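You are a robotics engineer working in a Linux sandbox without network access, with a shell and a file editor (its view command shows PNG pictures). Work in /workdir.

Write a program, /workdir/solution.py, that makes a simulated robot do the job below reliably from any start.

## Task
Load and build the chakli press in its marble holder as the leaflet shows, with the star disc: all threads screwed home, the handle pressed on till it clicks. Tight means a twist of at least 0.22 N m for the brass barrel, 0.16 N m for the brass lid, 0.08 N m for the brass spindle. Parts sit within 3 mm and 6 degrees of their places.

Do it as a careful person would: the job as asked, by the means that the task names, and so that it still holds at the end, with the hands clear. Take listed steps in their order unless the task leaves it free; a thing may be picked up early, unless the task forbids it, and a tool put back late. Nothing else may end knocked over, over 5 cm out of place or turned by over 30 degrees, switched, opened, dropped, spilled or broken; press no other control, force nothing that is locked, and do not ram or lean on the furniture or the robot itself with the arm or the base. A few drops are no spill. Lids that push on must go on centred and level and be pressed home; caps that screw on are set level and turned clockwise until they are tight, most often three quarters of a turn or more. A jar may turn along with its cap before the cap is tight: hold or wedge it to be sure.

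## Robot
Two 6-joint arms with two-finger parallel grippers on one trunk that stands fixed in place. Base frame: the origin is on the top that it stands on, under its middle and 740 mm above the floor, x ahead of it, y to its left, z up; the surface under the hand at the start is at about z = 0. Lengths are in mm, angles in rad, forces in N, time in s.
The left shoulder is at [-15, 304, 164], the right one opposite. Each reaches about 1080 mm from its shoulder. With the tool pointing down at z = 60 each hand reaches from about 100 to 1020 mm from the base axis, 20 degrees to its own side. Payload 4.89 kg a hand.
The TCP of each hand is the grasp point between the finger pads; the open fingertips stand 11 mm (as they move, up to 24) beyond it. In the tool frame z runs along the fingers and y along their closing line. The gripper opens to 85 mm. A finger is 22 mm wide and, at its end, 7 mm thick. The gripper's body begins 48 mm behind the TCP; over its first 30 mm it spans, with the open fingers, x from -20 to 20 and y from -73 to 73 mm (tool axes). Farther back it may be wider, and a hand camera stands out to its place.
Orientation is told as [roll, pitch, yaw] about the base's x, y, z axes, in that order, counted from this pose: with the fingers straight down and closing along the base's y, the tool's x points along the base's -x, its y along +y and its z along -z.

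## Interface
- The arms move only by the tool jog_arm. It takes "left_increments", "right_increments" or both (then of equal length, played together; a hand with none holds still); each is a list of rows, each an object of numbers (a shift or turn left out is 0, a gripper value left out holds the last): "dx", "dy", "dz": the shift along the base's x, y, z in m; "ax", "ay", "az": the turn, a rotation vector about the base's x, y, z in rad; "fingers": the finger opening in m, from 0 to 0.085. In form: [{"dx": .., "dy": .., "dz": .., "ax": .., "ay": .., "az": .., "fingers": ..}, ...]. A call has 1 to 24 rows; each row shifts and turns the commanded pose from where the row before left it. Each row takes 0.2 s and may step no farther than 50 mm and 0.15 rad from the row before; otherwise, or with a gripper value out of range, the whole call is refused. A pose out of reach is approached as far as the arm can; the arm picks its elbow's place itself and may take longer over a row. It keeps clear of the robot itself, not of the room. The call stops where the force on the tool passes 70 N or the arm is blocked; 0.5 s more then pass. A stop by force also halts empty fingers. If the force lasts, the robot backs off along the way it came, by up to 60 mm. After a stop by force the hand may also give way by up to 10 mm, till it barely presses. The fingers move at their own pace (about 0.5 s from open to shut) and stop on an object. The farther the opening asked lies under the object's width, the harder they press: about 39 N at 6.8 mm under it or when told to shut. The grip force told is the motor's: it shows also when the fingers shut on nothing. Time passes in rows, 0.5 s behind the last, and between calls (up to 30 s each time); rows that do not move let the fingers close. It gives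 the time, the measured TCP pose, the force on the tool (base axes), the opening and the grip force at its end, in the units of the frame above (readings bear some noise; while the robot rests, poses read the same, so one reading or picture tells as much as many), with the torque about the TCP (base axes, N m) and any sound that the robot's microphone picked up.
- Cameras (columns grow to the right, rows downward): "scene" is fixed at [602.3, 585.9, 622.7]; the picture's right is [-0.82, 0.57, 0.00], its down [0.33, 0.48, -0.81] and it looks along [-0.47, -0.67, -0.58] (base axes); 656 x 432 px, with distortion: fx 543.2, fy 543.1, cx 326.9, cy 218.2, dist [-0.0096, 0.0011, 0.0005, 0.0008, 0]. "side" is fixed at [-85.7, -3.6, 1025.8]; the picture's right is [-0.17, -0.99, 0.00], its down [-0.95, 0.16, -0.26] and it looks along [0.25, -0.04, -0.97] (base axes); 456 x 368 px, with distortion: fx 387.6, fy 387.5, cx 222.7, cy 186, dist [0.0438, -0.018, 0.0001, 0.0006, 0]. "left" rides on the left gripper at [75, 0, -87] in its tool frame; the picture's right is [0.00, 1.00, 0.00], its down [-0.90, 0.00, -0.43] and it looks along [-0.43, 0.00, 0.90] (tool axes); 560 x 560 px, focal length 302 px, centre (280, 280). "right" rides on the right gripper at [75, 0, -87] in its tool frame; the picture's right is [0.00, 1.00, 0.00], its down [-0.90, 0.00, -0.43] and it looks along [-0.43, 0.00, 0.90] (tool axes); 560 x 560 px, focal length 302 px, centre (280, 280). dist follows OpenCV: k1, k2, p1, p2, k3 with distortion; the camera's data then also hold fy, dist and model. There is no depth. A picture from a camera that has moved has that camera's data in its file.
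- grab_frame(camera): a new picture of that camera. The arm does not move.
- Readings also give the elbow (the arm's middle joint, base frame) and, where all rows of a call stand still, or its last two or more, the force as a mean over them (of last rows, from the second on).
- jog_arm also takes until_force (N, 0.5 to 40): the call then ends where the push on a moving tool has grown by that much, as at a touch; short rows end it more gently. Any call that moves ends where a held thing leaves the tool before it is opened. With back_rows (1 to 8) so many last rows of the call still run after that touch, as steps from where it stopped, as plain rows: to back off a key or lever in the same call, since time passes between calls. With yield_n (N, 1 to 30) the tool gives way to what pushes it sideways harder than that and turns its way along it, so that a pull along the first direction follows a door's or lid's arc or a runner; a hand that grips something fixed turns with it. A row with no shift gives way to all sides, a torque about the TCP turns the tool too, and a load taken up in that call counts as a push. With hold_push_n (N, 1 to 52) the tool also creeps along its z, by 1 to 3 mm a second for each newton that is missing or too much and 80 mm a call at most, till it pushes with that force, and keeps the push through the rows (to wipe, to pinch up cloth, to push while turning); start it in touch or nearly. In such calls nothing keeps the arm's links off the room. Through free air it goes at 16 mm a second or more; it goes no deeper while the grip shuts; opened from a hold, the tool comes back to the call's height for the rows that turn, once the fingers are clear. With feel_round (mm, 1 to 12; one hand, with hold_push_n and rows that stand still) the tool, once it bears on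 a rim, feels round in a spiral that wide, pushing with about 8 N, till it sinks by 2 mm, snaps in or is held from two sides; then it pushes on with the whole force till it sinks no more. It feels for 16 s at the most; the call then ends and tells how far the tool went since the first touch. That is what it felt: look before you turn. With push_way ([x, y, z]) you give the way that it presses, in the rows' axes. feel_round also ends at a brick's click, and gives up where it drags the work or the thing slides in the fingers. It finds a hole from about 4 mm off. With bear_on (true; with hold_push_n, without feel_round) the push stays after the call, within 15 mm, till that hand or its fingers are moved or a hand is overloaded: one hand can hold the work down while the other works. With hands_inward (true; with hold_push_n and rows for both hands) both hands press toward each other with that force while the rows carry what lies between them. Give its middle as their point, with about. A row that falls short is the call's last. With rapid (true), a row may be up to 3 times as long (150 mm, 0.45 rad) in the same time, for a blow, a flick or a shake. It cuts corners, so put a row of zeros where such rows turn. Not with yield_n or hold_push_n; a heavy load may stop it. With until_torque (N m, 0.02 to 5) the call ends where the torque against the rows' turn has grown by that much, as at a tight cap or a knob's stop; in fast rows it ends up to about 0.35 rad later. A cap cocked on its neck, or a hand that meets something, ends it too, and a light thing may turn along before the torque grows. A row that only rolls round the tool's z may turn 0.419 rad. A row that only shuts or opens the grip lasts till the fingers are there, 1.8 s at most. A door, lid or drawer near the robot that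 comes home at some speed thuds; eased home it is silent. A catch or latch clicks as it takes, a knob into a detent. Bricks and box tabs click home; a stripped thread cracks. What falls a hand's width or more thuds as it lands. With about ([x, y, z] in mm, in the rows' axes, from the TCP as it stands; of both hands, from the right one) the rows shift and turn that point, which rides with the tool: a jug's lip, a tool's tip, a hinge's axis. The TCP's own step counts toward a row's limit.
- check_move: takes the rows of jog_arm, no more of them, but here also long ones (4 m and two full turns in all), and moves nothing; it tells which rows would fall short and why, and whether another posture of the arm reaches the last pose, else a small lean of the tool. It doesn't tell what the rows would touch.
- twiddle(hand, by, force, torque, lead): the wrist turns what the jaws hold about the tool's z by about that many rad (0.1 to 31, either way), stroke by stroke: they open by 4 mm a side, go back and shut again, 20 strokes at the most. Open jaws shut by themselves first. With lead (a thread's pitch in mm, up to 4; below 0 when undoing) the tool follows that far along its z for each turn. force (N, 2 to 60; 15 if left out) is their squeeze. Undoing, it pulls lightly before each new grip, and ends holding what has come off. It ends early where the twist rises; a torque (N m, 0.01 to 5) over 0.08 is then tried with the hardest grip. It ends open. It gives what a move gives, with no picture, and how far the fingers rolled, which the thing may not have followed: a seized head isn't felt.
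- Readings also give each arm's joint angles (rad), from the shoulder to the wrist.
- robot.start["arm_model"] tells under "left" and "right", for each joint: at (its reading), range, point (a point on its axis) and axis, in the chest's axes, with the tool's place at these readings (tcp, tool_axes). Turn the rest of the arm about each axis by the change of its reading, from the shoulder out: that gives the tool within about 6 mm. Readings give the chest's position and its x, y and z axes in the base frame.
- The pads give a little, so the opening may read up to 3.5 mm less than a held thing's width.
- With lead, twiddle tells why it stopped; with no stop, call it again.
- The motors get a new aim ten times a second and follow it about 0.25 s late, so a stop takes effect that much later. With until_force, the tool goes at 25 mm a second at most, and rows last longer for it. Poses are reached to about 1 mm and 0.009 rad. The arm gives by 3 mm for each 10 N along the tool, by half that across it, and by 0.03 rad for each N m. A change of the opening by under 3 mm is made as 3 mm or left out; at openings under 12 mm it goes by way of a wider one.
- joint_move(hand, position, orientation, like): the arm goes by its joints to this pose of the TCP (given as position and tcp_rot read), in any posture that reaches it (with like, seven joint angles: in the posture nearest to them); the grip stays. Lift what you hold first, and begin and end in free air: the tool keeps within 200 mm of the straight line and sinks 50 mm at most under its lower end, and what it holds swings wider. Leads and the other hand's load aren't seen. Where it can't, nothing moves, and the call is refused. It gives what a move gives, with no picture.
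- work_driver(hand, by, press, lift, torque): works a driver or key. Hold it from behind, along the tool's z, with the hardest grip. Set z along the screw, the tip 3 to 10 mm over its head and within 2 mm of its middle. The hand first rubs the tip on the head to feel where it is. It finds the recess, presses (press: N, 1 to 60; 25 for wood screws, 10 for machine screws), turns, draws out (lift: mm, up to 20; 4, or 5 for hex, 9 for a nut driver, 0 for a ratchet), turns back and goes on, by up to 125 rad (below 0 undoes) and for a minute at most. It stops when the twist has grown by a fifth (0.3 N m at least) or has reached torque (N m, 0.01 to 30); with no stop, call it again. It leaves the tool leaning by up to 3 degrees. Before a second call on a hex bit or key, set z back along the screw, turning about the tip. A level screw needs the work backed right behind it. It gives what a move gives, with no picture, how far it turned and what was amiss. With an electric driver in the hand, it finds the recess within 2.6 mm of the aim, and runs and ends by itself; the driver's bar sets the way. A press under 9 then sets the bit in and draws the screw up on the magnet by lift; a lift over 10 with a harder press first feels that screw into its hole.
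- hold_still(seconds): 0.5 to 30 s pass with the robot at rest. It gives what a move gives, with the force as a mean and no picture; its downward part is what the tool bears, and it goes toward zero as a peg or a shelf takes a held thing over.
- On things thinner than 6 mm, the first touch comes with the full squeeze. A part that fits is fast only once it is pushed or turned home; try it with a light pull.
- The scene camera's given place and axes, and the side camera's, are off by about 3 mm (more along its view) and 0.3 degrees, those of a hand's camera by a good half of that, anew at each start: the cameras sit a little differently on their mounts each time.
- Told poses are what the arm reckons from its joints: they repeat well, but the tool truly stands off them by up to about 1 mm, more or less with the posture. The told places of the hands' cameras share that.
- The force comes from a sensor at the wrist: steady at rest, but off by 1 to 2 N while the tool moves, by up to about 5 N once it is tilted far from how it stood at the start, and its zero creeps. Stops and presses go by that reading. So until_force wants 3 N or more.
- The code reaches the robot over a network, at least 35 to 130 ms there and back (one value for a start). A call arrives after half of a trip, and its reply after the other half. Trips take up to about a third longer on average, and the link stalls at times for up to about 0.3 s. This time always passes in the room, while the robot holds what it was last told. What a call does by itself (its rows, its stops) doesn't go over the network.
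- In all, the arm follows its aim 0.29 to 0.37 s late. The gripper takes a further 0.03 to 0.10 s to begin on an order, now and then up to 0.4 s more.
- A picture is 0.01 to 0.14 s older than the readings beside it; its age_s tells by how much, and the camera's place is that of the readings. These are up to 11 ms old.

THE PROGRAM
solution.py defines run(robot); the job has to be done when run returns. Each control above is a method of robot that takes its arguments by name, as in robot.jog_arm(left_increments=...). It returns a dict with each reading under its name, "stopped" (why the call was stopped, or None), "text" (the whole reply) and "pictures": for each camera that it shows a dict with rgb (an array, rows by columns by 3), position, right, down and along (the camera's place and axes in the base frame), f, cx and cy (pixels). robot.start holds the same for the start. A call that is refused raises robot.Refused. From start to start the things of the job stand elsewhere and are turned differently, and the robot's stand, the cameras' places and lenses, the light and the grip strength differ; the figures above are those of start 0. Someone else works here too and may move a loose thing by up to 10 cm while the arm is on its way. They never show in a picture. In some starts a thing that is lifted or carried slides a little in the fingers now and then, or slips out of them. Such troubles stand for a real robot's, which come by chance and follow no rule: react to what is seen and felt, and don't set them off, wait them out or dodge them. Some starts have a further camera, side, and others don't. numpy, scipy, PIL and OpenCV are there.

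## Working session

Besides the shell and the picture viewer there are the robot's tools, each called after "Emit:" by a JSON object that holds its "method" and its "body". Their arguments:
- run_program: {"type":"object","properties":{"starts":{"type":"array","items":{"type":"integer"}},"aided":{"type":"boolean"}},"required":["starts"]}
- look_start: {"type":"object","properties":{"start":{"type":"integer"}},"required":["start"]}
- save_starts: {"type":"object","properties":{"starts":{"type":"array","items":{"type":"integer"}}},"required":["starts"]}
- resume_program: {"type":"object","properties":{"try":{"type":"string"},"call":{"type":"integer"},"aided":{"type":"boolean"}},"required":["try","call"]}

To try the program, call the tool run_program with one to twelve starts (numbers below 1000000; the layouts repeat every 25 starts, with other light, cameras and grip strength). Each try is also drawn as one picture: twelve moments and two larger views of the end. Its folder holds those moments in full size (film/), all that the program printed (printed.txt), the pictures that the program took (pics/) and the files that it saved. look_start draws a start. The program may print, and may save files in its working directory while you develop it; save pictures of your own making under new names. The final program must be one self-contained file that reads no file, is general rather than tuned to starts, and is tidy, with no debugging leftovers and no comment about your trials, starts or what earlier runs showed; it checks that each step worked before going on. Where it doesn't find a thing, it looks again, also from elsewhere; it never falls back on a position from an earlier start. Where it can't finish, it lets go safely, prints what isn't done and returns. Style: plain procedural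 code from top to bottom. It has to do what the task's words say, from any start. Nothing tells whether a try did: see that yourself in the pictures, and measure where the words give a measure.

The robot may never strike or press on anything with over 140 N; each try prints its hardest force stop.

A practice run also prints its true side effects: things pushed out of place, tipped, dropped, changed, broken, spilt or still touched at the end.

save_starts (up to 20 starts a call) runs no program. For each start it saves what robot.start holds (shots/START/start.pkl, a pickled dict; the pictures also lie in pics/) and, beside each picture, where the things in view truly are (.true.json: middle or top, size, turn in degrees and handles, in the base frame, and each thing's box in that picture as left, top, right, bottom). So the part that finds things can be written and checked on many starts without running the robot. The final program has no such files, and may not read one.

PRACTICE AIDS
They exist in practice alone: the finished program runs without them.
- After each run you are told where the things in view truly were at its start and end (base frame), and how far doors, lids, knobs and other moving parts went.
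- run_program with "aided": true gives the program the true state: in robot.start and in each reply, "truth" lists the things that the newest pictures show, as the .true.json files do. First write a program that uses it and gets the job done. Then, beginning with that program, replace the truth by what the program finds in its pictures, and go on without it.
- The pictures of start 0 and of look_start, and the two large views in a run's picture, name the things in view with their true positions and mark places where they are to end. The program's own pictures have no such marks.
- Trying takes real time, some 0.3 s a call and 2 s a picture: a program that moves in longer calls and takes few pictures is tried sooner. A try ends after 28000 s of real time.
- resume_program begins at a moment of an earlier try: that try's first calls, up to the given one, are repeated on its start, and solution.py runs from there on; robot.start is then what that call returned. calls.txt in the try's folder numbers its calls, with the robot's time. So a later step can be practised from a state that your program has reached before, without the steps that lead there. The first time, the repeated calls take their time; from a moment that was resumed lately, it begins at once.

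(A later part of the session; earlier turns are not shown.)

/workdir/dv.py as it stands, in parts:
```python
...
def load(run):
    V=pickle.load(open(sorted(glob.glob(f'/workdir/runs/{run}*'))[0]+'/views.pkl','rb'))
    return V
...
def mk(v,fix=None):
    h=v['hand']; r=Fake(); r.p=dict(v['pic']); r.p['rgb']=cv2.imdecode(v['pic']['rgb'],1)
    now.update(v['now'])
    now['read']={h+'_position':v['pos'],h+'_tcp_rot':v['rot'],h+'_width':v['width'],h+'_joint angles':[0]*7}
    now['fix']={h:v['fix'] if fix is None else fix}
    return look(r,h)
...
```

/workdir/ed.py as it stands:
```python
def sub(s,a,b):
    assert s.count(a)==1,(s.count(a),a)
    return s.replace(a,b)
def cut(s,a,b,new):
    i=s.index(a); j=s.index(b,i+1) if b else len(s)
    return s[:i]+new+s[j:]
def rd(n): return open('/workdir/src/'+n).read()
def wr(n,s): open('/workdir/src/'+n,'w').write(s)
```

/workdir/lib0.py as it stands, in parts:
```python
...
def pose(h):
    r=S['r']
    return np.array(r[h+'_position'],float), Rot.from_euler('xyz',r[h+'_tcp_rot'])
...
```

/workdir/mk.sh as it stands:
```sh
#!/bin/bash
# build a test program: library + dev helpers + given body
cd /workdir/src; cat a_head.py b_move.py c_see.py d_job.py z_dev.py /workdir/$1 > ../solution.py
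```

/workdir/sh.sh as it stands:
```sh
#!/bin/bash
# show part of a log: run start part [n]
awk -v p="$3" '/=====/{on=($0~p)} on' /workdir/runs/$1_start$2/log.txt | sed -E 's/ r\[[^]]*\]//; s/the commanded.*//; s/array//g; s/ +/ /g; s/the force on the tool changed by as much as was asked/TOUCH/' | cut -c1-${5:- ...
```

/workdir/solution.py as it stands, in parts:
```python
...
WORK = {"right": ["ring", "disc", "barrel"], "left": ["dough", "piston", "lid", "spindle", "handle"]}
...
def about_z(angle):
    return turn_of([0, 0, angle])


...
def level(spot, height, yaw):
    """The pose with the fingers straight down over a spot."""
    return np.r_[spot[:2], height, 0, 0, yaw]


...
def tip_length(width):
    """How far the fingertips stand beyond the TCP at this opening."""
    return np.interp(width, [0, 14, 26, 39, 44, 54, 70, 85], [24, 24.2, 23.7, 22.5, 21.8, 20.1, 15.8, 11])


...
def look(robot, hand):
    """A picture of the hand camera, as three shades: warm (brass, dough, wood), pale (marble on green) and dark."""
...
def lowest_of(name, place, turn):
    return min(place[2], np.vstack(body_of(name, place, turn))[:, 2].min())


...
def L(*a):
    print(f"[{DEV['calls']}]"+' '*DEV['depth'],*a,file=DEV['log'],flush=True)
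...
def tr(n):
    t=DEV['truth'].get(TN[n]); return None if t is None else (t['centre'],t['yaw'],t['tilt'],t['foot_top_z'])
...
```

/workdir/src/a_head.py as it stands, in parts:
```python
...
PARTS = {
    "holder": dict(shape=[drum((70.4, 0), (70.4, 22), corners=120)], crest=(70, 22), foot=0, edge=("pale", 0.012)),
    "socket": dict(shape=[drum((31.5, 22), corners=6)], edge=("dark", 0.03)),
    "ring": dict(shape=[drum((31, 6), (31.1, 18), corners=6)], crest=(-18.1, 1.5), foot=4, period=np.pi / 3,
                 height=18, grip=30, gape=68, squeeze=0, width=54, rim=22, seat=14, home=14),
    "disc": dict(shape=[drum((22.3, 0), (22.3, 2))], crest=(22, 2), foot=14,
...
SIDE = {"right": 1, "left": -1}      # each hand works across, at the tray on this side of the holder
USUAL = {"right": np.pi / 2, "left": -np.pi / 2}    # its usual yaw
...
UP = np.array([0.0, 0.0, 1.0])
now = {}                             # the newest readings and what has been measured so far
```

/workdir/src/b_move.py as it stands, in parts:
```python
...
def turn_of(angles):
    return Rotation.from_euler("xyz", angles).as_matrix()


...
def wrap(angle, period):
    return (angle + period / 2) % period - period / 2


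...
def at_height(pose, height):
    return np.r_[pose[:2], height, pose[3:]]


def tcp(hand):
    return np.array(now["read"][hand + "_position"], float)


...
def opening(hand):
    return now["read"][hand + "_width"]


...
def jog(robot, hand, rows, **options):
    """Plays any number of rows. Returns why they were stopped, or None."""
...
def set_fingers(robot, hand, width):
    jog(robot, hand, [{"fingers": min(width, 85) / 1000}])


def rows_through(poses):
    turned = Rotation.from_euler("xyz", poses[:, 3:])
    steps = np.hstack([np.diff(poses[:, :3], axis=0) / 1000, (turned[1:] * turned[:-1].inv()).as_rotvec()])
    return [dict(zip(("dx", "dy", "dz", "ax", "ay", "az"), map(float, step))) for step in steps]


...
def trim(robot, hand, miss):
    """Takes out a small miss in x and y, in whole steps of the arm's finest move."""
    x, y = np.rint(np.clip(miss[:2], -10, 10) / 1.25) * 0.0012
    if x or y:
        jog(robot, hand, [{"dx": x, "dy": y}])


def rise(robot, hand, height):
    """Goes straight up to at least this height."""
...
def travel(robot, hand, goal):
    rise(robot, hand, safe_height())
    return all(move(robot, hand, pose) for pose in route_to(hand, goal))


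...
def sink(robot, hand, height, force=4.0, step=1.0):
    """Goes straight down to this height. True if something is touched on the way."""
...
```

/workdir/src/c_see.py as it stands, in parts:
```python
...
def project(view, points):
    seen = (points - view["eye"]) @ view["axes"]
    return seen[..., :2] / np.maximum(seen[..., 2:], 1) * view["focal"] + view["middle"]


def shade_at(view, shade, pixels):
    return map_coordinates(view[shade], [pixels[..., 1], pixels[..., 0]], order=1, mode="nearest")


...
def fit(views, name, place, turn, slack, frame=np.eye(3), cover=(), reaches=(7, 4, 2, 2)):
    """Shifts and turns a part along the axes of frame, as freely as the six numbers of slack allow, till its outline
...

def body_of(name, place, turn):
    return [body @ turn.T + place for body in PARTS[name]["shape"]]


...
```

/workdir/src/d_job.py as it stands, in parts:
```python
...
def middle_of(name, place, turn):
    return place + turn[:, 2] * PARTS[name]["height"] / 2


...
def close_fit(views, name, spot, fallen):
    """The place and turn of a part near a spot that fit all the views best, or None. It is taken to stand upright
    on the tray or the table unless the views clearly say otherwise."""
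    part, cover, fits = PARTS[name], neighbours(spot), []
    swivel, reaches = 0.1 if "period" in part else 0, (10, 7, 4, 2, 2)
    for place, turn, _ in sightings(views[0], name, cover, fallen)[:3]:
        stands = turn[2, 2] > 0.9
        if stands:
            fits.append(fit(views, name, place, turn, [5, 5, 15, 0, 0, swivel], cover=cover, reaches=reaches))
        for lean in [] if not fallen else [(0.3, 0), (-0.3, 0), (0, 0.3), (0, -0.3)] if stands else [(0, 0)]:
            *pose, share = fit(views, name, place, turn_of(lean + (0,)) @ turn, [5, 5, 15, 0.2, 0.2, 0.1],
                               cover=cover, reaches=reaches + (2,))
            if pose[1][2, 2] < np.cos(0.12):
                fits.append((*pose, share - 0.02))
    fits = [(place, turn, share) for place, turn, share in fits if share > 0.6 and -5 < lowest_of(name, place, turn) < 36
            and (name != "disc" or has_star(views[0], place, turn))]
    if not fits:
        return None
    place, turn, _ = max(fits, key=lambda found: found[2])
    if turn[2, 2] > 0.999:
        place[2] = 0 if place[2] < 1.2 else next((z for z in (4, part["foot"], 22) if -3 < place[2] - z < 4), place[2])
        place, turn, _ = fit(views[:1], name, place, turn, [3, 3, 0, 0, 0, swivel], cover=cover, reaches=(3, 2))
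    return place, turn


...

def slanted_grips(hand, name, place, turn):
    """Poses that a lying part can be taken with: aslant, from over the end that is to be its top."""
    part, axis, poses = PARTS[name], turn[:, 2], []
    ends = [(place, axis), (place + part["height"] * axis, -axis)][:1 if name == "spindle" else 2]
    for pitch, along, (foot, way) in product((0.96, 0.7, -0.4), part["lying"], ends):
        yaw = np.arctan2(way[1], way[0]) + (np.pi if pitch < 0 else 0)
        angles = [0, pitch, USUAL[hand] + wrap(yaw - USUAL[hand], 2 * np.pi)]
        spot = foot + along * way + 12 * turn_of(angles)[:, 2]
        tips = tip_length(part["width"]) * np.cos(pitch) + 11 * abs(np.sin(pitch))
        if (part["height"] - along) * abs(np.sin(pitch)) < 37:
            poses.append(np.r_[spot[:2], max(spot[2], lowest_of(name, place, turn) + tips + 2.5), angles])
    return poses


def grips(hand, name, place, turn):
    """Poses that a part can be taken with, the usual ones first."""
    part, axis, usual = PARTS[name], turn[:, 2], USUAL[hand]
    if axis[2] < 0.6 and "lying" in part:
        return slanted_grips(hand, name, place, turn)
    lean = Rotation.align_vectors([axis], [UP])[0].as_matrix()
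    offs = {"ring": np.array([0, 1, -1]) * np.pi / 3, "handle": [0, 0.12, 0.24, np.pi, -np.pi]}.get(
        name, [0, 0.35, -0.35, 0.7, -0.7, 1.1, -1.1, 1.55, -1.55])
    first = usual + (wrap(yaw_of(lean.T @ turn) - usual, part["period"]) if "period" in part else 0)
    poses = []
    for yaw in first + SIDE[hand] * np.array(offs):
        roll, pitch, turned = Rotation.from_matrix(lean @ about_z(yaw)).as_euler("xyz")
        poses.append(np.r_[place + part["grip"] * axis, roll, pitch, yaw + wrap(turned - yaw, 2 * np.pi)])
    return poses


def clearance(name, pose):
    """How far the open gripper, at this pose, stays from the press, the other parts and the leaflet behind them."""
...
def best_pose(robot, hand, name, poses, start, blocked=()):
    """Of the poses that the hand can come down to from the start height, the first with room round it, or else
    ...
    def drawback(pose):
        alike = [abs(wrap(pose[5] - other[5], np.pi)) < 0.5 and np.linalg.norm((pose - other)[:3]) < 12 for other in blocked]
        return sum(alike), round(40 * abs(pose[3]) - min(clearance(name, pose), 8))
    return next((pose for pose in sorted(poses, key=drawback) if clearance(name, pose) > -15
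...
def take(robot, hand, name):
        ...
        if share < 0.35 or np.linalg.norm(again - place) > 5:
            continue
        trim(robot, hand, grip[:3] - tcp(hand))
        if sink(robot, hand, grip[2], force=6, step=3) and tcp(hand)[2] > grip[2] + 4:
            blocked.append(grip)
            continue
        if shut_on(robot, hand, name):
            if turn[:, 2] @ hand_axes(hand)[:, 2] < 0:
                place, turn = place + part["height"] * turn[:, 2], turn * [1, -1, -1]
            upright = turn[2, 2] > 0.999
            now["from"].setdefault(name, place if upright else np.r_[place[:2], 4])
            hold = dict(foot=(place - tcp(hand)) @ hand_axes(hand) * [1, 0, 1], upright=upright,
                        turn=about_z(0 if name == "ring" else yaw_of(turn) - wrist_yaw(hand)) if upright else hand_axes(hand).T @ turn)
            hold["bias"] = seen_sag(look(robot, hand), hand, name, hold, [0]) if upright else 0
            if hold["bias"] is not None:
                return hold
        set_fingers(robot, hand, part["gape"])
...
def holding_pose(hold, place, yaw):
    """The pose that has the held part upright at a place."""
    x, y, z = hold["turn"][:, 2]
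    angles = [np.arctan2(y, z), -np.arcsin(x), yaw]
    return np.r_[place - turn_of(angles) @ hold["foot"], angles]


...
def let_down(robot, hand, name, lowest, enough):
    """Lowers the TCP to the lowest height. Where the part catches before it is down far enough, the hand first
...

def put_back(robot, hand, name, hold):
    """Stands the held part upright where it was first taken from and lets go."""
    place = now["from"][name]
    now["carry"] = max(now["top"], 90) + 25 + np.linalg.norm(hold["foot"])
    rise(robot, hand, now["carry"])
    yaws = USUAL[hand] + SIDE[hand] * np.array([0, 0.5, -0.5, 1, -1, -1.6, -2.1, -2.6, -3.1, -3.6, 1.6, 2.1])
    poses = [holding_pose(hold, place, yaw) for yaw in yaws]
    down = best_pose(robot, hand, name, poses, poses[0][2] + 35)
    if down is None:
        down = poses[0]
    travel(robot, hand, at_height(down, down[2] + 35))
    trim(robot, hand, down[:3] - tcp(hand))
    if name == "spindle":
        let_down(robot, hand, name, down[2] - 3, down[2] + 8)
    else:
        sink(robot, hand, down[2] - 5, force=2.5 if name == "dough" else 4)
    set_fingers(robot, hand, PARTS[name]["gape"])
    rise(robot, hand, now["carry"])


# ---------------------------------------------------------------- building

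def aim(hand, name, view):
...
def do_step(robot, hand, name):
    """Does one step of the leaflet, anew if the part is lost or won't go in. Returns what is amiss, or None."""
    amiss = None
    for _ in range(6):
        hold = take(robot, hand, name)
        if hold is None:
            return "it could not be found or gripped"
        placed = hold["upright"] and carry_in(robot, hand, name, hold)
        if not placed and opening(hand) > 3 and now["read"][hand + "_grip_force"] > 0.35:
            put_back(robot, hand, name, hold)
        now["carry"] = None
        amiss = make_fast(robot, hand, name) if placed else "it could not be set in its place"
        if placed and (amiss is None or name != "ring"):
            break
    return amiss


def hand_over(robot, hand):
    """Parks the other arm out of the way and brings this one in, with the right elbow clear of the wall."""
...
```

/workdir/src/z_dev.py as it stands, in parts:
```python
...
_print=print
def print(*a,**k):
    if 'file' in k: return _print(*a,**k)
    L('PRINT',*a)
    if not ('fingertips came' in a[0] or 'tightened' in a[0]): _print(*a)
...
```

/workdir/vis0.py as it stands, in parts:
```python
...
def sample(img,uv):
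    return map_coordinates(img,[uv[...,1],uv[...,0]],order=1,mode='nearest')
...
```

```bash
cd /workdir && ./sh.sh 035 50 barrel 80 250 | grep -v sightings | cut -c1-250 | head -60
```

```text
[0] ===== barrel t 142.1
[11] find_part barrel [120.4, 84.7, 22.5] yaw 109.3 axis [ 0.97 0.23 -0.02] tilt 91 TRUE ([122.0, 84.0, 22.0], -77.0, 90, [-4.0, 49.0])
[12] check: right hand would fall short: row 2, 3, 4, 5, 6, 7, 8, 9 (row 2: the arm would meet the robot's body; short by 5.0 mm and 0.122 rad; no clear posture reaches the
[13] check: right hand would fall short: row 3, 4, 5, 6, 7, 8, 9 (row 3: the arm would meet the robot's body; short by 25.0 mm and 0.593 rad; no clear posture reaches the l
[14] best_pose [108.87 82.04 33.91 0. -0.4 3.37] clear [-38, 2, -29, -4, -6, 1, -5, -5, -5, 0, -5, -5, 1, -6]
[19] sink False to 33.9 p[109.4, 82.1, 33.4] F[-0.2, 0.0, 1.6] T[-0.02, -0.14, 0.0] w62.3 g0.1
[20] take barrel (([ 24.85, -0. , -21.51]), -2.686) p[109.5, 82.0, 33.5] F[-0.9, -0.2, 2.2] T[0.02, -0.2, 0.01] w43.9 g42.6 TRUE (([-16.32, -0.14, -48.09]), 90)
[26] move FAILED [237.71 193.88 147.87 0. 1.19 1.57] p[236.8, 189.5, 147.6] F[-0.2, -1.4, -0.7] T[0.23, -0.06, 0.02] w43.9 g42.6
[32] jog 22 {'dz': -0.001} p[236.9, 189.1, 34.0] F[0.2, -1.7, 1.6] T[0.24, 0.0, -0.01] w43.9 g43.0 TOUCH; 
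[32] sink True to 30.1 p[236.9, 189.1, 34.0] F[0.2, -1.7, 1.6] T[0.24, 0.0, -0.01] w43.9 g43.0
[34] put_back NOTE barrel ([237.0, 178.0, 47.0], -168.0, 180, [4.0, 89.0])
[45] find_part barrel [236.2, 178.7, 46.5] yaw 0.0 TRUE ([237.0, 178.0, 47.0], -168.0, 180, [4.0, 89.0])
[52] sink False to 80.0 p[236.5, 178.7, 80.0] F[0.5, -0.1, 1.3] T[-0.01, 0.06, 0.0] w62.8 g0.1
[54] take barrel (([ 0.48, 0. , -76.2 ]), -1.572) p[236.3, 178.6, 80.2] F[-0.5, 0.0, 1.0] T[-0.02, -0.05, 0.0] w43.9 g42.7 TRUE (([ -0.43, -0.6 , -75.7 ]), 180)
[58] follow_slide True NOTE slide barrel foot0 [ 0.48 0. -76.2 ] foot [ 0.48 0. -76.2 ] TRUE (([ -1.07, -0.03, -76. ]), 179) p[181.0, 78.0, 134.5] F[-0.1, 0.3, -1.3] T[-0.05, -0.01, -0.01] w43.9 g42.8
[58] aim [180.25 2.86] holder [180.61 2.69 -0. ] socket 38.0
[61] follow_slide True NOTE slide barrel foot0 [ 0.48 0. -76.2 ] foot [ 0.48 0. -76.2 ] TRUE (([ -1.27, 0.37, -76.3 ]), 179) p[181.4, 2.2, 134.8] F[0.0, 0.6, -1.3] T[-0.11, -0.01, 0.0] w43.9 g42.6
[64] jog 14 {'dz': -0.001} p[179.5, 2.0, 108.3] F[0.1, 0.4, -1.1] T[-0.09, 0.01, 0.0] w43.9 g43.3 TOUCH; 
[64] sink True to 98.7 p[179.5, 2.0, 108.3] F[0.1, 0.4, -1.1] T[-0.09, 0.01, 0.0] w43.9 g43.3
[65] jog 8 {} p[179.8, 2.7, 107.8] F[0.6, 1.1, 5.1] T[-0.04, 0.05, -0.02] w43.9 g42.5 None 
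[66] jog 8 {} p[180.9, 4.3, 95.7] F[0.0, 0.4, -1.2] T[-0.08, 0.0, 0.0] w43.9 g42.5 it sank and bears again, or is held from two sides; 
[67] jog 8 {} p[181.0, 4.1, 95.4] F[1.6, 0.5, 3.4] T[-0.02, -0.13, -0.04] w43.9 g43.0 None 
[68] jog 23 {'az': -0.14} p[180.7, 4.1, 95.5] F[-0.4, 0.5, -1.3] T[-0.09, -0.06, -0.01] w43.9 g42.6 the torque grew by the amount asked; 
[73] start_thread False weight -1.0 p[180.7, 4.1, 101.2] F[-0.1, 0.4, -1.5] T[-0.07, -0.03, -0.02] w43.9 g42.0
[73] set_in False foot [182.31 4.18 25.02] axis [180.25 2.86] [182.59 4.82]
[77] follow_slide True NOTE slide barrel foot0 [ 0.48 0. -76.2 ] foot [ 0.48 0. -76.2 ] TRUE (([ -1.03, -0.21, -75.6 ]), 179) p[180.8, 78.1, 135.1] F[-0.2, 0.0, -1.4] T[-0.03, -0.04, -0.02] w43.9 g42.7
[77] aim [180.71 2.81] holder [180.83 2.95 -0. ] socket 36.0
[79] follow_slide True NOTE slide barrel foot0 [ 0.48 0. -76.2 ] foot [ 0.48 0. -76.2 ] TRUE (([ -0.77, 0.24, -75.8 ]), 179) p[180.3, 1.7, 134.3] F[0.3, 0.8, -1.4] T[-0.14, 0.04, -0.01] w43.9 g43.1
[83] jog 14 {'dz': -0.001} p[180.1, 1.4, 108.1] F[0.1, 0.1, -1.7] T[-0.05, 0.0, 0.0] w43.9 g42.4 TOUCH; 
[83] sink True to 98.7 p[180.1, 1.4, 108.1] F[0.1, 0.1, -1.7] T[-0.05, 0.0, 0.0] w43.9 g42.4
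[84] jog 8 {} p[180.6, 1.9, 107.8] F[0.4, -0.4, 5.7] T[-0.15, 0.14, 0.01] w43.9 g42.7 None 
[85] jog 8 {} p[180.2, 0.4, 107.2] F[8.3, 1.2, 5.2] T[-0.02, -0.46, 0.04] w43.9 g43.0 None 
[86] jog 8 {} p[182.1, 1.8, 107.0] F[2.2, 1.0, 3.2] T[-0.11, -0.21, 0.03] w43.9 g42.8 None 
[87] jog 23 {'az': -0.14} p[179.1, 0.2, 106.9] F[-1.0, -1.0, 3.5] T[-0.13, 0.18, 0.04] w43.9 g42.7 None 
[92] start_thread False weight -1.3 p[179.0, 0.0, 111.5] F[0.3, 0.6, -1.3] T[-0.12, 0.04, -0.02] w43.9 g42.7
[92] set_in False foot [181.16 0.18 35.33] axis [180.71 2.81] [180.71 2.81]
[97] follow_slide True NOTE slide barrel foot0 [ 0.48 0. -76.2 ] foot [ 0.48 0. -76.2 ] TRUE (([ -1.9 , -0.2 , -75.91]), 176) p[181.8, 78.0, 135.4] F[-0.1, 0.4, -1.6] T[-0.08, -0.03, -0.01] w43.9 g42.4
[97] aim [180.45 2.8 ] holder [180.74 2.78 -0. ] socket 36.7
[100] follow_slide True NOTE slide barrel foot0 [ 0.48 0. -76.2 ] foot [ 0.48 0. -76.2 ] TRUE (([ -1.77, 0.3 , -75.3 ]), 176) p[181.3, 2.7, 134.8] F[0.5, 0.2, -1.2] T[-0.06, 0.06, -0.01] w43.9 g42.5
[104] jog 14 {'dz': -0.001} p[180.3, 3.0, 107.3] F[0.5, 0.1, -0.9] T[-0.03, 0.06, -0.01] w43.9 g42.7 TOUCH; 
[104] sink True to 98.7 p[180.3, 3.0, 107.3] F[0.5, 0.1, -0.9] T[-0.03, 0.06, -0.01] w43.9 g42.7
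[105] jog 8 {} p[180.8, 3.7, 106.9] F[0.4, -0.8, 5.5] T[-0.17, 0.18, 0.01] w43.9 g42.7 None 
[106] jog 8 {} p[178.8, 6.5, 95.5] F[0.3, 0.6, -1.7] T[-0.11, 0.04, -0.01] w43.9 g42.5 it sank and bears again, or is held from two sides; 
[107] jog 8 {} p[179.0, 6.0, 95.2] F[1.7, -1.2, 5.8] T[-0.07, 0.05, 0.0] w43.9 g42.3 None 
[108] jog 23 {'az': -0.14} p[179.5, 7.2, 95.5] F[0.7, 0.4, -2.0] T[-0.08, 0.08, -0.02] w43.9 g42.6 the torque grew by the amount asked; 
[113] start_thread False weight -1.3 p[179.5, 7.0, 101.8] F[0.0, 0.6, -2.0] T[-0.11, 0.0, -0.02] w43.9 g42.6
[113] set_in False foot [183.79 6.37 25.72] axis [180.45 2.8 ] [182.36 8.67]
[117] follow_slide True NOTE slide barrel foot0 [ 0.48 0. -76.2 ] foot [ 0.48 0. -76.2 ] TRUE (([ -1.5 , -0.47, -75.3 ]), 176) p[180.4, 78.4, 134.8] F[0.3, -0.2, -1.7] T[0.01, 0.03, -0.01] w43.9 g42.8
[117] aim [180.11 2.94] holder [180.69 2.74 -0. ] socket 37.2
[119] follow_slide True NOTE slide barrel foot0 [ 0.48 0. -76.2 ] foot [ 0.48 0. -76.2 ] TRUE (([ -2.37, -0.06, -75.61]), 176) p[180.1, 2.5, 135.1] F[0.7, 0.6, -1.7] T[-0.11, 0.09, -0.02] w43.9 g43.0
[122] jog 14 {'dz': -0.001} p[180.5, 2.3, 106.7] F[0.8, 0.2, -1.3] T[-0.06, 0.09, 0.0] w43.9 g42.7 TOUCH; 
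[122] sink True to 98.7 p[180.5, 2.3, 106.7] F[0.8, 0.2, -1.3] T[-0.06, 0.09, 0.0] w43.9 g42.7
[123] jog 8 {} p[181.2, 3.4, 106.3] F[2.2, 0.1, 5.0] T[-0.17, -0.11, 0.01] w43.9 g42.3 None 
[124] jog 8 {} p[181.5, 5.4, 95.0] F[0.7, -0.3, -1.6] T[0.0, 0.02, 0.01] w43.9 g42.5 it sank and bears again, or is held from two sides; 
[125] jog 8 {} p[181.7, 5.0, 94.8] F[2.3, -1.4, 5.4] T[-0.02, -0.14, -0.04] w43.9 g42.7 None 
[126] jog 23 {'az': -0.14} p[181.8, 4.9, 95.1] F[0.8, 0.2, -1.9] T[-0.03, 0.02, 0.0] w43.9 g42.4 the torque grew by the amount asked; 
[131] start_thread False weight -1.3 p[181.7, 4.9, 100.9] F[0.6, -0.2, -1.2] T[-0.01, 0.05, 0.01] w43.9 g43.0
[131] set_in False foot [180.17 7.7 24.77] axis [180.11 2.94] [180.1 7.76]
[137] jog 17 {'dz': -0.0009} p[237.6, 182.9, 84.8] F[0.3, 0.0, -1.4] T[-0.01, 0.04, 0.0] w43.9 g43.1 TOUCH; 
[137] sink True to 75.2 p[237.6, 182.9, 84.8] F[0.3, 0.0, -1.4] T[-0.01, 0.04, 0.0] w43.9 g43.1
```

View /workdir/runs/035_start50/film.png

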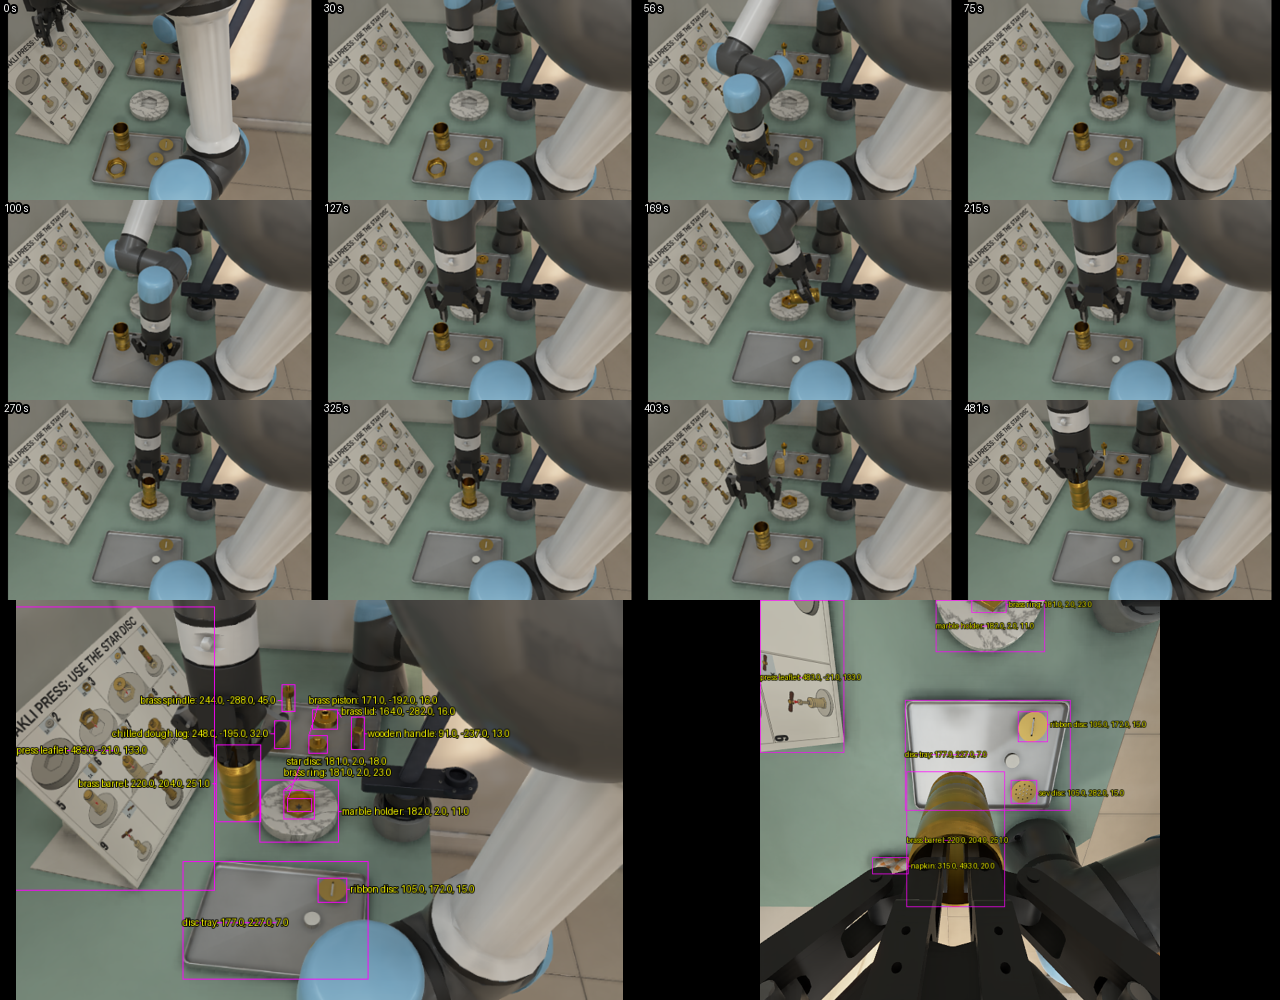

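```bash
cd /workdir && ./sh.sh 035 50 barrel 200 220 | grep -v sightings | tail -16 | cut -c1-220; cat > t10.py <<'E'
from dv import *
V=load('034_start50')
rows=[]
for v in V:
    if v['call'] not in (114,116,118,124): continue
    v['now']['from']={}
    view=mk(v)
    turn=Rotation.align_vectors([[-0.974,-0.225,0]],[UP])[0].as_matrix(); place=np.array([121,84.5,22.3])-42.5*turn[:,2]
    place,turn,share=fit([view],'barrel',place,turn,[3,3,0.1,0.03,0.03,0.03])
    eye=(view['eye']-place)@turn; a0=np.arctan2(eye[1],eye[0])
    A,Z=np.meshgrid(a0+np.linspace(-0.9,0.9,50),np.arange(-3,88,0.1),indexing='ij')
    P=np.dstack([22.3*np.cos(A),22.3*np.sin(A),Z])@turn.T+place
    g=-shade_at(view,'dark',project(view,P))
    prof=g.mean(0); prof=prof-gaussian_filter1d(prof,15)
    im=np.clip((g-g.mean())*150+128,0,255).astype('u1'); pl=np.full((90,910),255,'u1')
    cv2.polylines(pl,[np.column_stack([np.arange(910),45-prof*400]).astype(np.int32)],False,0)
    for z in range(0,86,5): pl[80:,int((z+3)*10)]=0
    rows+= [im,pl]
cv2.imwrite('v/a.png',cv2.resize(np.vstack(rows),None,fx=1.4,fy=1.2))
E
python3 t10.py
```

```text
[139] put_back NOTE barrel ([238.0, 179.0, 47.0], -169.0, 180, [4.0, 89.0])
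[150] find_part barrel [236.8, 179.1, 46.5] yaw 0.0 TRUE ([238.0, 179.0, 47.0], -169.0, 180, [4.0, 89.0])
[156] sink False to 80.0 p[237.0, 178.7, 79.5] F[0.2, 0.4, 1.1] T[-0.07, 0.02, 0.01] w62.8 g0.0
[158] take barrel (([ 1.08, 0. , -75.69]), -1.564) p[237.0, 178.5, 79.7] F[0.4, 0.2, 0.9] T[-0.05, 0.04, -0.01] w43.9 g42.4 TRUE (([ -0.27, 0.06, -75.2 ]), 180)
[159] jog 4 {'dz': 0.0138} p[236.8, 178.6, 134.8] F[0.2, 0.6, -0.3] T[-0.1, 0.02, -0.02] w8.1 g4.2 the held thing left the tool; 
[165] sink False to 74.7 p[237.2, 182.8, 73.8] F[0.4, 0.2, 1.0] T[-0.04, 0.05, 0.01] w0.0 g35.2
[167] put_back NOTE barrel ([238.0, 179.0, 160.0], -169.0, 180, [118.0, 203.0])
[182] check: right hand would fall short: row 1, 2, 3, 4, 5, 6 (row 1: the arm would meet the robot's body; short by 9.0 mm and 0.0 rad; no clear posture reaches the last po
[183] check: right hand would fall short: row 1, 2, 3, 4, 5, 6 (row 1: the arm would meet the robot's body; short by 10.0 mm and 0.0 rad; no clear posture reaches the last p
[184] check: right hand would fall short: row 1, 2, 3, 4, 5, 6 (row 1: the arm would meet the robot's body; short by 11.0 mm and 0.0 rad; no clear posture reaches the last p
[196] check: right hand would fall short: row 3, 4, 5, 6 (row 3: the arm would meet the other arm; short by 14.0 mm and 0.0 rad; no clear posture reaches the last pose from 
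[197] check: right hand would fall short: row 6 (row 6: the arm would meet the other arm; short by 10.0 mm and 0.0 rad; no clear posture reaches the last pose from here; it 
[207] find_part barrel NOTE off None TRUE ([220.0, 204.0, 251.0], -169.0, 179, [208.0, 294.0])
[207] take barrel None p[219.8, 205.1, 280.0] F[0.4, 0.5, -1.5] T[-0.1, 0.04, -0.01] w8.5 g0.1 TRUE (([ -1.22, -0.2 , -71.5 ]), 179)
[207] PRINT barrel it could not be found or gripped
[207] END t 481.3
```

View /workdir/v/a.png

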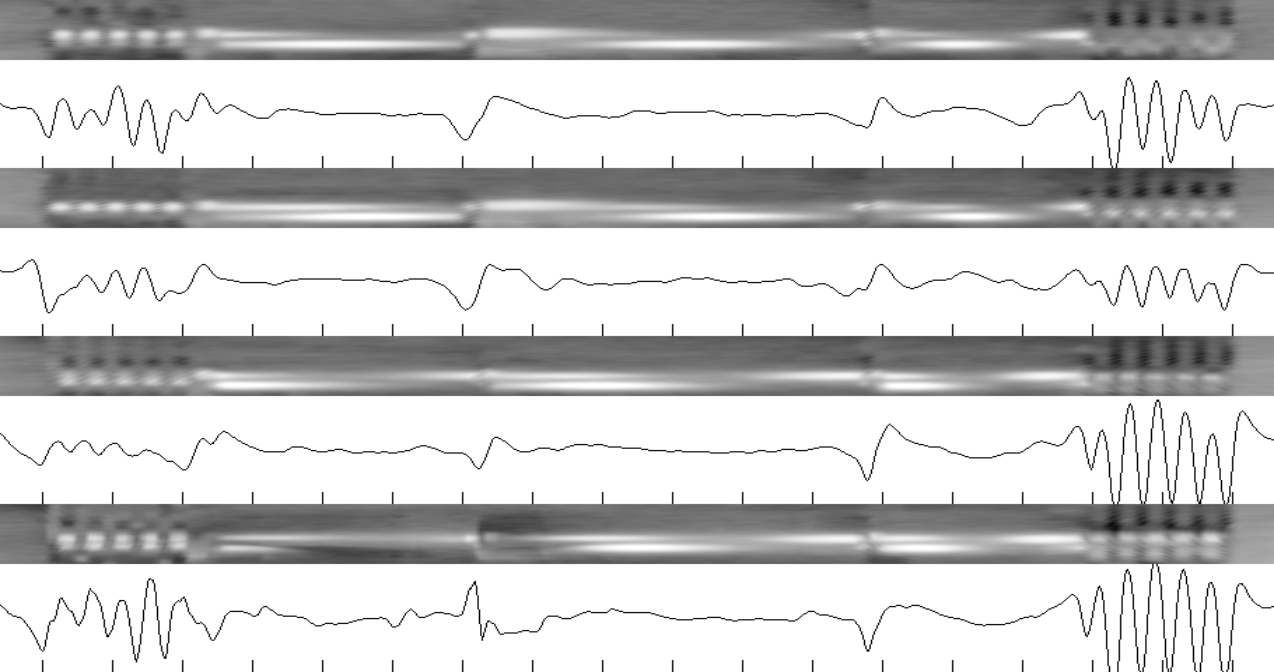

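```bash
cd /workdir && python3 - <<'E'
from ed import *
s=rd('c_see.py')
s=sub(s,'''def body_of(''','''def end_for_end(name, place, turn):
    return place + PARTS[name]["height"] * turn[:, 2], turn * [1, -1, -1]


def band_strength(view, place, turn):
    """How clearly a lying barrel shows its two turned bands, 31 and 59 mm from the end that is taken for its foot."""
    eye = (view["eye"] - place) @ turn
    around, along = np.meshgrid(np.arctan2(eye[1], eye[0]) + np.linspace(-1, 1, 40), np.arange(20, 66, 0.25), indexing="ij")
    skin = np.dstack([22.3 * np.cos(around), 22.3 * np.sin(around), along]) @ turn.T + place
    lines = abs(gaussian_filter1d(shade_at(view, "dark", project(view, skin)), 2, axis=1, order=1)).mean(0)
    return sum(lines[abs(along[0] - band) < 2].max() for band in (30.8, 59.2))


def body_of(''')
wr('c_see.py',s)
s=rd('d_job.py')
s=sub(s,'''    place, turn, _ = max(fits, key=lambda found: found[2])
    if turn[2, 2] > 0.999:''','''    place, turn, _ = max(fits, key=lambda found: found[2])
    if name == "barrel" and turn[2, 2] < 0.6:
        ways = (place, turn), end_for_end(name, place, turn)
        return max(ways, key=lambda way: sum(band_strength(view, *way) for view in views))
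    if turn[2, 2] > 0.999:''')
s=sub(s,'''    part, axis, poses = PARTS[name], turn[:, 2], []
    ends = [(place, axis), (place + part["height"] * axis, -axis)][:1 if name == "spindle" else 2]
    for pitch, along, (foot, way) in product((0.96, 0.7, -0.4), part["lying"], ends):
        yaw = np.arctan2(way[1], way[0]) + (np.pi if pitch < 0 else 0)
        angles = [0, pitch, USUAL[hand] + wrap(yaw - USUAL[hand], 2 * np.pi)]
        spot = foot + along * way + 12 * turn_of(angles)[:, 2]
''','''    part, poses = PARTS[name], []
    ends = [(place, turn), end_for_end(name, place, turn)][:2 if name == "dough" else 1]
    for pitch, along, (foot, way) in product((0.96, 0.7, -0.4), part["lying"], ends):
        yaw = np.arctan2(way[1, 2], way[0, 2]) + (np.pi if pitch < 0 else 0)
        angles = [0, pitch, USUAL[hand] + wrap(yaw - USUAL[hand], 2 * np.pi)]
        spot = foot + along * way[:, 2] + 12 * turn_of(angles)[:, 2]
''')
s=sub(s,'''place, turn = place + part["height"] * turn[:, 2], turn * [1, -1, -1]''','''place, turn = end_for_end(name, place, turn)''')
s=cut(s,"def put_back(","# ---------------------------------------------------------------- building",'''def put_back(robot, hand, name, hold):
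    """Stands the held part upright where it was first taken from and lets go."""
    now["carry"] = max(now["top"], 90) + 25 + np.linalg.norm(hold["foot"])
    rise(robot, hand, now["carry"])
    yaws = USUAL[hand] + SIDE[hand] * np.array([0, 0.5, -0.5, 1, -1, -1.6, -2.1, -2.6, -3.1, -3.6, 1.6, 2.1])
    poses = [holding_pose(hold, now["from"][name], yaw) for yaw in yaws]
    poses.sort(key=lambda pose: round(2 * SIDE[hand] * turn_of(pose[3:])[1, 2]))
    down = best_pose(robot, hand, name, poses, poses[0][2] + 35)
    if down is None:
        down = poses[0]
    travel(robot, hand, at_height(down, down[2] + 35))
    trim(robot, hand, down[:3] - tcp(hand))
    if name == "spindle" and has_load(robot, hand):
        let_down(robot, hand, name, down[2] - 3, down[2] + 8)
    elif has_load(robot, hand):
        sink(robot, hand, down[2] - 5, force=2.5 if name == "dough" else 4)
    if has_load(robot, hand):
        set_fingers(robot, hand, PARTS[name]["gape"])
    rise(robot, hand, now["carry"])


''')
s=sub(s,'''if not placed and opening(hand) > 3 and now["read"][hand + "_grip_force"] > 0.35:''','''if not placed and has_load(robot, hand):''')
wr('d_job.py',s)
s=rd('b_move.py')
s=sub(s,'''def rows_through(''','''def has_load(robot, hand):
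    """Whether the fingers, once they have come to rest, bear on anything."""
    jog(robot, hand, [{}] * 4)
    return opening(hand) > 3 and now["read"][hand + "_grip_force"] > 0.35


def rows_through(''')
wr('b_move.py',s)
E
cat >> t10.py <<'E'
for v in V:
    if v['call'] not in (111,114,116,118,124): continue
    view=mk(v)
    turn=Rotation.align_vectors([[-0.974,-0.225,0]],[UP])[0].as_matrix(); place=np.array([121,84.5,22.3])-42.5*turn[:,2]
    place,turn,share=fit([view],'barrel',place,turn,[3,3,0.1,0.03,0.03,0.03])
    print(v['call'],band_strength(view,place,turn),band_strength(view,*end_for_end('barrel',place,turn)))
E
python3 t10.py
cat > tb.py <<'E'
def _run(robot):
    now.update({"read": robot.start, "to do": [], "fix": {hand: np.zeros(6) for hand in SIDE},"holder": np.array([175.0, 0.0, 0.0]), "top": 32, "carry": None, "seen": {}, "from": {}})
    for hand,name,r,top in (("right","barrel",22.3,32),("left","spindle",12.5,118)):
        hand_over(robot,hand); now["top"]=top
        for x,y in ((90,100),(175,105),(250,100),(120,180),(240,180),(110,260),(240,270)):
            line=''
            for d in range(12):
                a=d*np.pi/6*SIDE[hand]; turn=turn_of([0,np.pi/2,a]); place=np.array([x,y*SIDE[hand],r+2])-42*turn[:,2]
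                P=grips(hand,name,place,turn)
                p=best_pose.__closure__[0].cell_contents(robot,hand,name,P,80)
                line+='     -    ' if p is None else f"{p[4]:5.1f}({clearance(name,p):3.0f})"
            _print(hand,f"{x:4d}{y:4d}",line)
E
./mk.sh tb.py
```

```text
111 0.0327814 0.018407146
114 0.04530426 0.013715372
116 0.040468983 0.016250703
118 0.040605597 0.013046324
124 0.05804463 0.0170415
```

Emit:
{"method": "run_program", "body": {"starts": [50], "aided": true}}

```text
start 50: the program ran to its end; ended at 68 s after 352 calls; force stops 0; side effects: none; picture: runs/036_start50/film.png
truly, at the start (base frame, mm): marble holder middle [182.0, 2.0, 11.0], turned -83.0 degrees; brass ring middle [239.0, 269.0, 13.0], turned -90.0 degrees; star disc middle [130.0, 227.0, 15.0], turned -90.0 degrees; chilled dough log middle [248.0, -195.0, 32.0], turned -92.0 degrees; brass piston middle [171.0, -192.0, 16.0], turned -92.0 degrees; brass barrel middle [239.0, 182.0, 47.0], turned -90.0 degrees; brass lid middle [164.0, -282.0, 16.0], turned -92.0 degrees; brass spindle middle [244.0, -288.0, 45.0], turned -92.0 degrees; wooden handle middle [91.0, -237.0, 13.0], turned -92.0 degrees; press leaflet middle [483.0, -21.0, 133.0], turned -96.0 degrees; spindle tray middle [171.0, -240.0, 13.0], turned -92.0 degrees
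truly, at the end (base frame, mm): marble holder middle [182.0, 2.0, 11.0], turned -83.0 degrees; brass ring middle [239.0, 269.0, 13.0], turned -90.0 degrees; star disc middle [130.0, 227.0, 15.0], turned -90.0 degrees; chilled dough log middle [248.0, -195.0, 32.0], turned -92.0 degrees; brass piston middle [171.0, -192.0, 16.0], turned -92.0 degrees; brass barrel middle [239.0, 182.0, 47.0], turned -90.0 degrees; brass lid middle [164.0, -282.0, 16.0], turned -92.0 degrees; brass spindle middle [244.0, -288.0, 45.0], turned -92.0 degrees; wooden handle middle [91.0, -237.0, 13.0], turned -92.0 degrees; spindle tray middle [171.0, -240.0, 13.0], turned -92.0 degrees; press leaflet middle [483.0, -21.0, 133.0], turned -96.0 degrees; ribbon disc middle [105.0, 172.0, 15.0], turned -90.0 degrees; disc tray middle [177.0, 227.0, 7.0], turned -90.0 degrees; sev disc middle [105.0, 282.0, 15.0], turned -90.0 degrees
right   90 100   0.7(  8)  0.7( 15)  1.0( 21)  0.7( 28)  0.7( 33)  1.0( 51)     -         -         -      0.7( 15)  1.0(  9)  0.7( 17)
right  175 105   0.7( -2)  0.7(  7)  1.0( 21)  1.0( 36)  0.7( 18)  1.0(  9) -0.4( -2) -0.4(  7) -0.4( 11)  0.7( 15) -0.4( 11) -0.4(  7)
right  250 100      -         -      0.7( -7)  0.7(  8)  1.0( 15)  1.0(  9)  0.7( 10)  0.7( 12) -0.4( 10)  0.7(  9) -0.4(  1)     -    
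right  120 180   0.7( 52)  1.0( 17)  1.0( 59) -0.4( 95) -0.4( 95) -0.4( 63)  1.0( 71)     -     -0.4( 33)  1.0( 19)  1.0( 19)  0.7( 31)
right  240 180   0.7(-14)  0.7( -9)  0.7(  2)  1.0( 11)  0.7( 21)  0.7( 33)  1.0( 47)  0.7( 33) -0.4( 18)  1.0(  9) -0.4(  4)  0.7( -9)
right  110 260   0.7( 74)     -     -0.4( 98)     -         -         -         -      1.0(112) -0.4( 81)  1.0( 58)  1.0( 56)  0.7( 63)
right  240 270  -0.4(  5)  0.7( 13)  0.7( 24)  0.7( 26)  0.7( 42) -0.4( 51)  0.7( 49)  1.0( 26)  1.0( 24)  1.0(  9) -0.4(  1)  0.7( -9)
left   90 100  -0.4( 12)  0.7( 26)  1.0( 29)  0.7( 34) -0.4( 58)  1.0( 52)     -         -         -     -0.4(  2)     -         -    
left  175 105   0.7(  6)  0.7( 11)  1.0( 21)  1.0( 37)  0.7( 24)  0.7( 11) -0.4(  6) -0.4( -4)     -         -         -      0.7( -4)
left  250 100      -         -      0.7( -8)  1.0(  8)  0.7( 20)  1.0( 22) -0.4(  8)     -         -     -0.4( -8)  0.7( -8)     -    
left  120 180   0.7( 57)  1.0( 20)  1.0( 68)     -     -0.4(105) -0.4( 72)  1.0( 80)     -     -0.4( 33) -0.4( -8)  0.7( -7)  0.7( 26)
left  240 180      -         -      0.7(  2)  1.0( 20)  0.7( 28)  0.7( 34)  1.0( 57)  0.7( 27)     -     -0.4(  1)  0.7( -3)     -    
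left  110 260   0.7( 64)     -         -         -         -         -         -     -0.4(121) -0.4( 81) -0.4( 43)  0.7( 50)  0.7( 59)
left  240 270  -0.4(  5)  0.7( 24) -0.4( 33)     -     -0.4( 57)     -      0.7( 50)  0.7( 35)  0.7( 33) -0.4( 20)  0.7( -4)     -
```

```bash
cd /workdir && python3 - <<'E'
from ed import *
s=rd('d_job.py')
s=cut(s,"def slanted_grips(","def grips(",'''def lying_grips(hand, name, place, turn):
    """Poses that a lying part can be taken with: aslant from over its top end, or else square from above.
    The fingertips reach just under its axis."""
    part, poses = PARTS[name], []
    tips = tip_length(part["width"])
    ends = [(place, turn), end_for_end(name, place, turn)][:2 if name == "dough" else 1]
    for pitch, along, (foot, way) in product((0.96, 0.7, -0.4, 0), part["lying"], ends):
        yaw = np.arctan2(way[1, 2], way[0, 2]) + (np.pi if pitch <= 0 else 0)
        angles = [0, pitch, USUAL[hand] + wrap(yaw - USUAL[hand], 2 * np.pi)]
        spot = foot + along * way[:, 2] + (tips - 5) * turn_of(angles)[:, 2]
        spot[2] += 5 * np.cos(pitch) + 11 * abs(np.sin(pitch)) - 9
        if (part["height"] - along) * abs(np.sin(pitch)) < 40:
            poses.append(np.r_[spot, angles])
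    return poses


''')
s=sub(s,"return slanted_grips(","return lying_grips(")
s=cut(s,"def put_back(","# ---------------------------------------------------------------- building",'''def put_back(robot, hand, name, hold):
    """Stands the held part upright where it was first taken from and lets go. A part that is held square across
    is laid in the middle of its tray instead, with its top end toward the holder, where it can be taken aslant."""
    now["carry"] = max(now["top"], 90) + 25 + np.linalg.norm(hold["foot"])
    rise(robot, hand, now["carry"])
    stands = hold["turn"][2, 2] > 0.2
    if stands:
        yaws = USUAL[hand] + SIDE[hand] * np.array([0, 0.5, -0.5, 1, -1, -1.6, -2.1, -2.6, -3.1, -3.6, 1.6, 2.1])
        poses = [holding_pose(hold, now["from"][name], yaw) for yaw in yaws]
        poses.sort(key=lambda pose: round(2 * SIDE[hand] * turn_of(pose[3:])[1, 2]))
    else:
        middle = np.mean([now["from"][other] for other in WORK[hand] if other in now["from"]], axis=0)
        middle -= about_z(USUAL[hand]) @ middle_of(name, hold["foot"], hold["turn"])
        poses = [level(middle, 4 - lowest_of(name, hold["foot"], hold["turn"]), USUAL[hand])]
    down = best_pose(robot, hand, name, poses, poses[0][2] + 35)
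    if down is None:
        down = poses[0]
    travel(robot, hand, at_height(down, down[2] + 35))
    trim(robot, hand, down[:3] - tcp(hand))
    if name == "spindle" and stands and has_load(robot, hand):
        let_down(robot, hand, name, down[2] - 3, down[2] + 8)
    elif has_load(robot, hand):
        sink(robot, hand, down[2] - 5, force=2.5 if name == "dough" else 4)
    if has_load(robot, hand):
        set_fingers(robot, hand, PARTS[name]["gape"])
    rise(robot, hand, now["carry"])


''')
s=sub(s,'''        return sum(alike), round(40 * abs(pose[3]) - min(clearance(name, pose), 8))''','''        return sum(alike), round(40 * abs(pose[3]) - min(clearance(name, pose), 4))''')
wr('d_job.py',s)
E
cat > drop.py <<'E'

# ---- dev only: injected drops
import random
RND=random.Random(); PLAN={}; ARMED=[None]
def plan(robot):
    RND.seed(int(np.asarray(robot.start['pictures']['scene']['rgb']).sum())+SEED)
    for n in RND.sample(POOL,COUNT): PLAN[n]=RND.uniform(0.15,0.95)
    L('NOTE plan',{k:round(v,2) for k,v in PLAN.items()})
_carry_in=carry_in
def carry_in(robot,h,n,hold):
    ARMED[0]=n if n in PLAN else None
    return _carry_in(robot,h,n,hold)
_jog=jog
def jog(robot,h,rows,**o):
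    n=ARMED[0]
    if n and len(rows)>2 and abs(sum(r.get('dy',0) for r in rows))>0.03:
        k=max(int(PLAN.pop(n)*len(rows))-1,0); ARMED[0]=None
        rows=[dict(r) for r in rows]+[{},{},{}]; rows[k]['fingers']=(PARTS[n]['width']+8)/1000; rows[k+3]['fingers']=PARTS[n]['squeeze']/1000
        r=_jog(robot,h,rows,**o); _jog(robot,h,[{}]*4); look(robot,h); L('NOTE dropped',n,tr(n)); return r
    return _jog(robot,h,rows,**o)
_run0=_run
def _run(robot):
    plan(robot); _run0(robot)
E
(echo 'SEED=1; POOL=["barrel","spindle","dough"]; COUNT=2'; cat drop.py) > tb.py; ./mk.sh tb.py; python3 -c "import ast;ast.parse(open('solution.py').read())"
```

```text
(no output)
```

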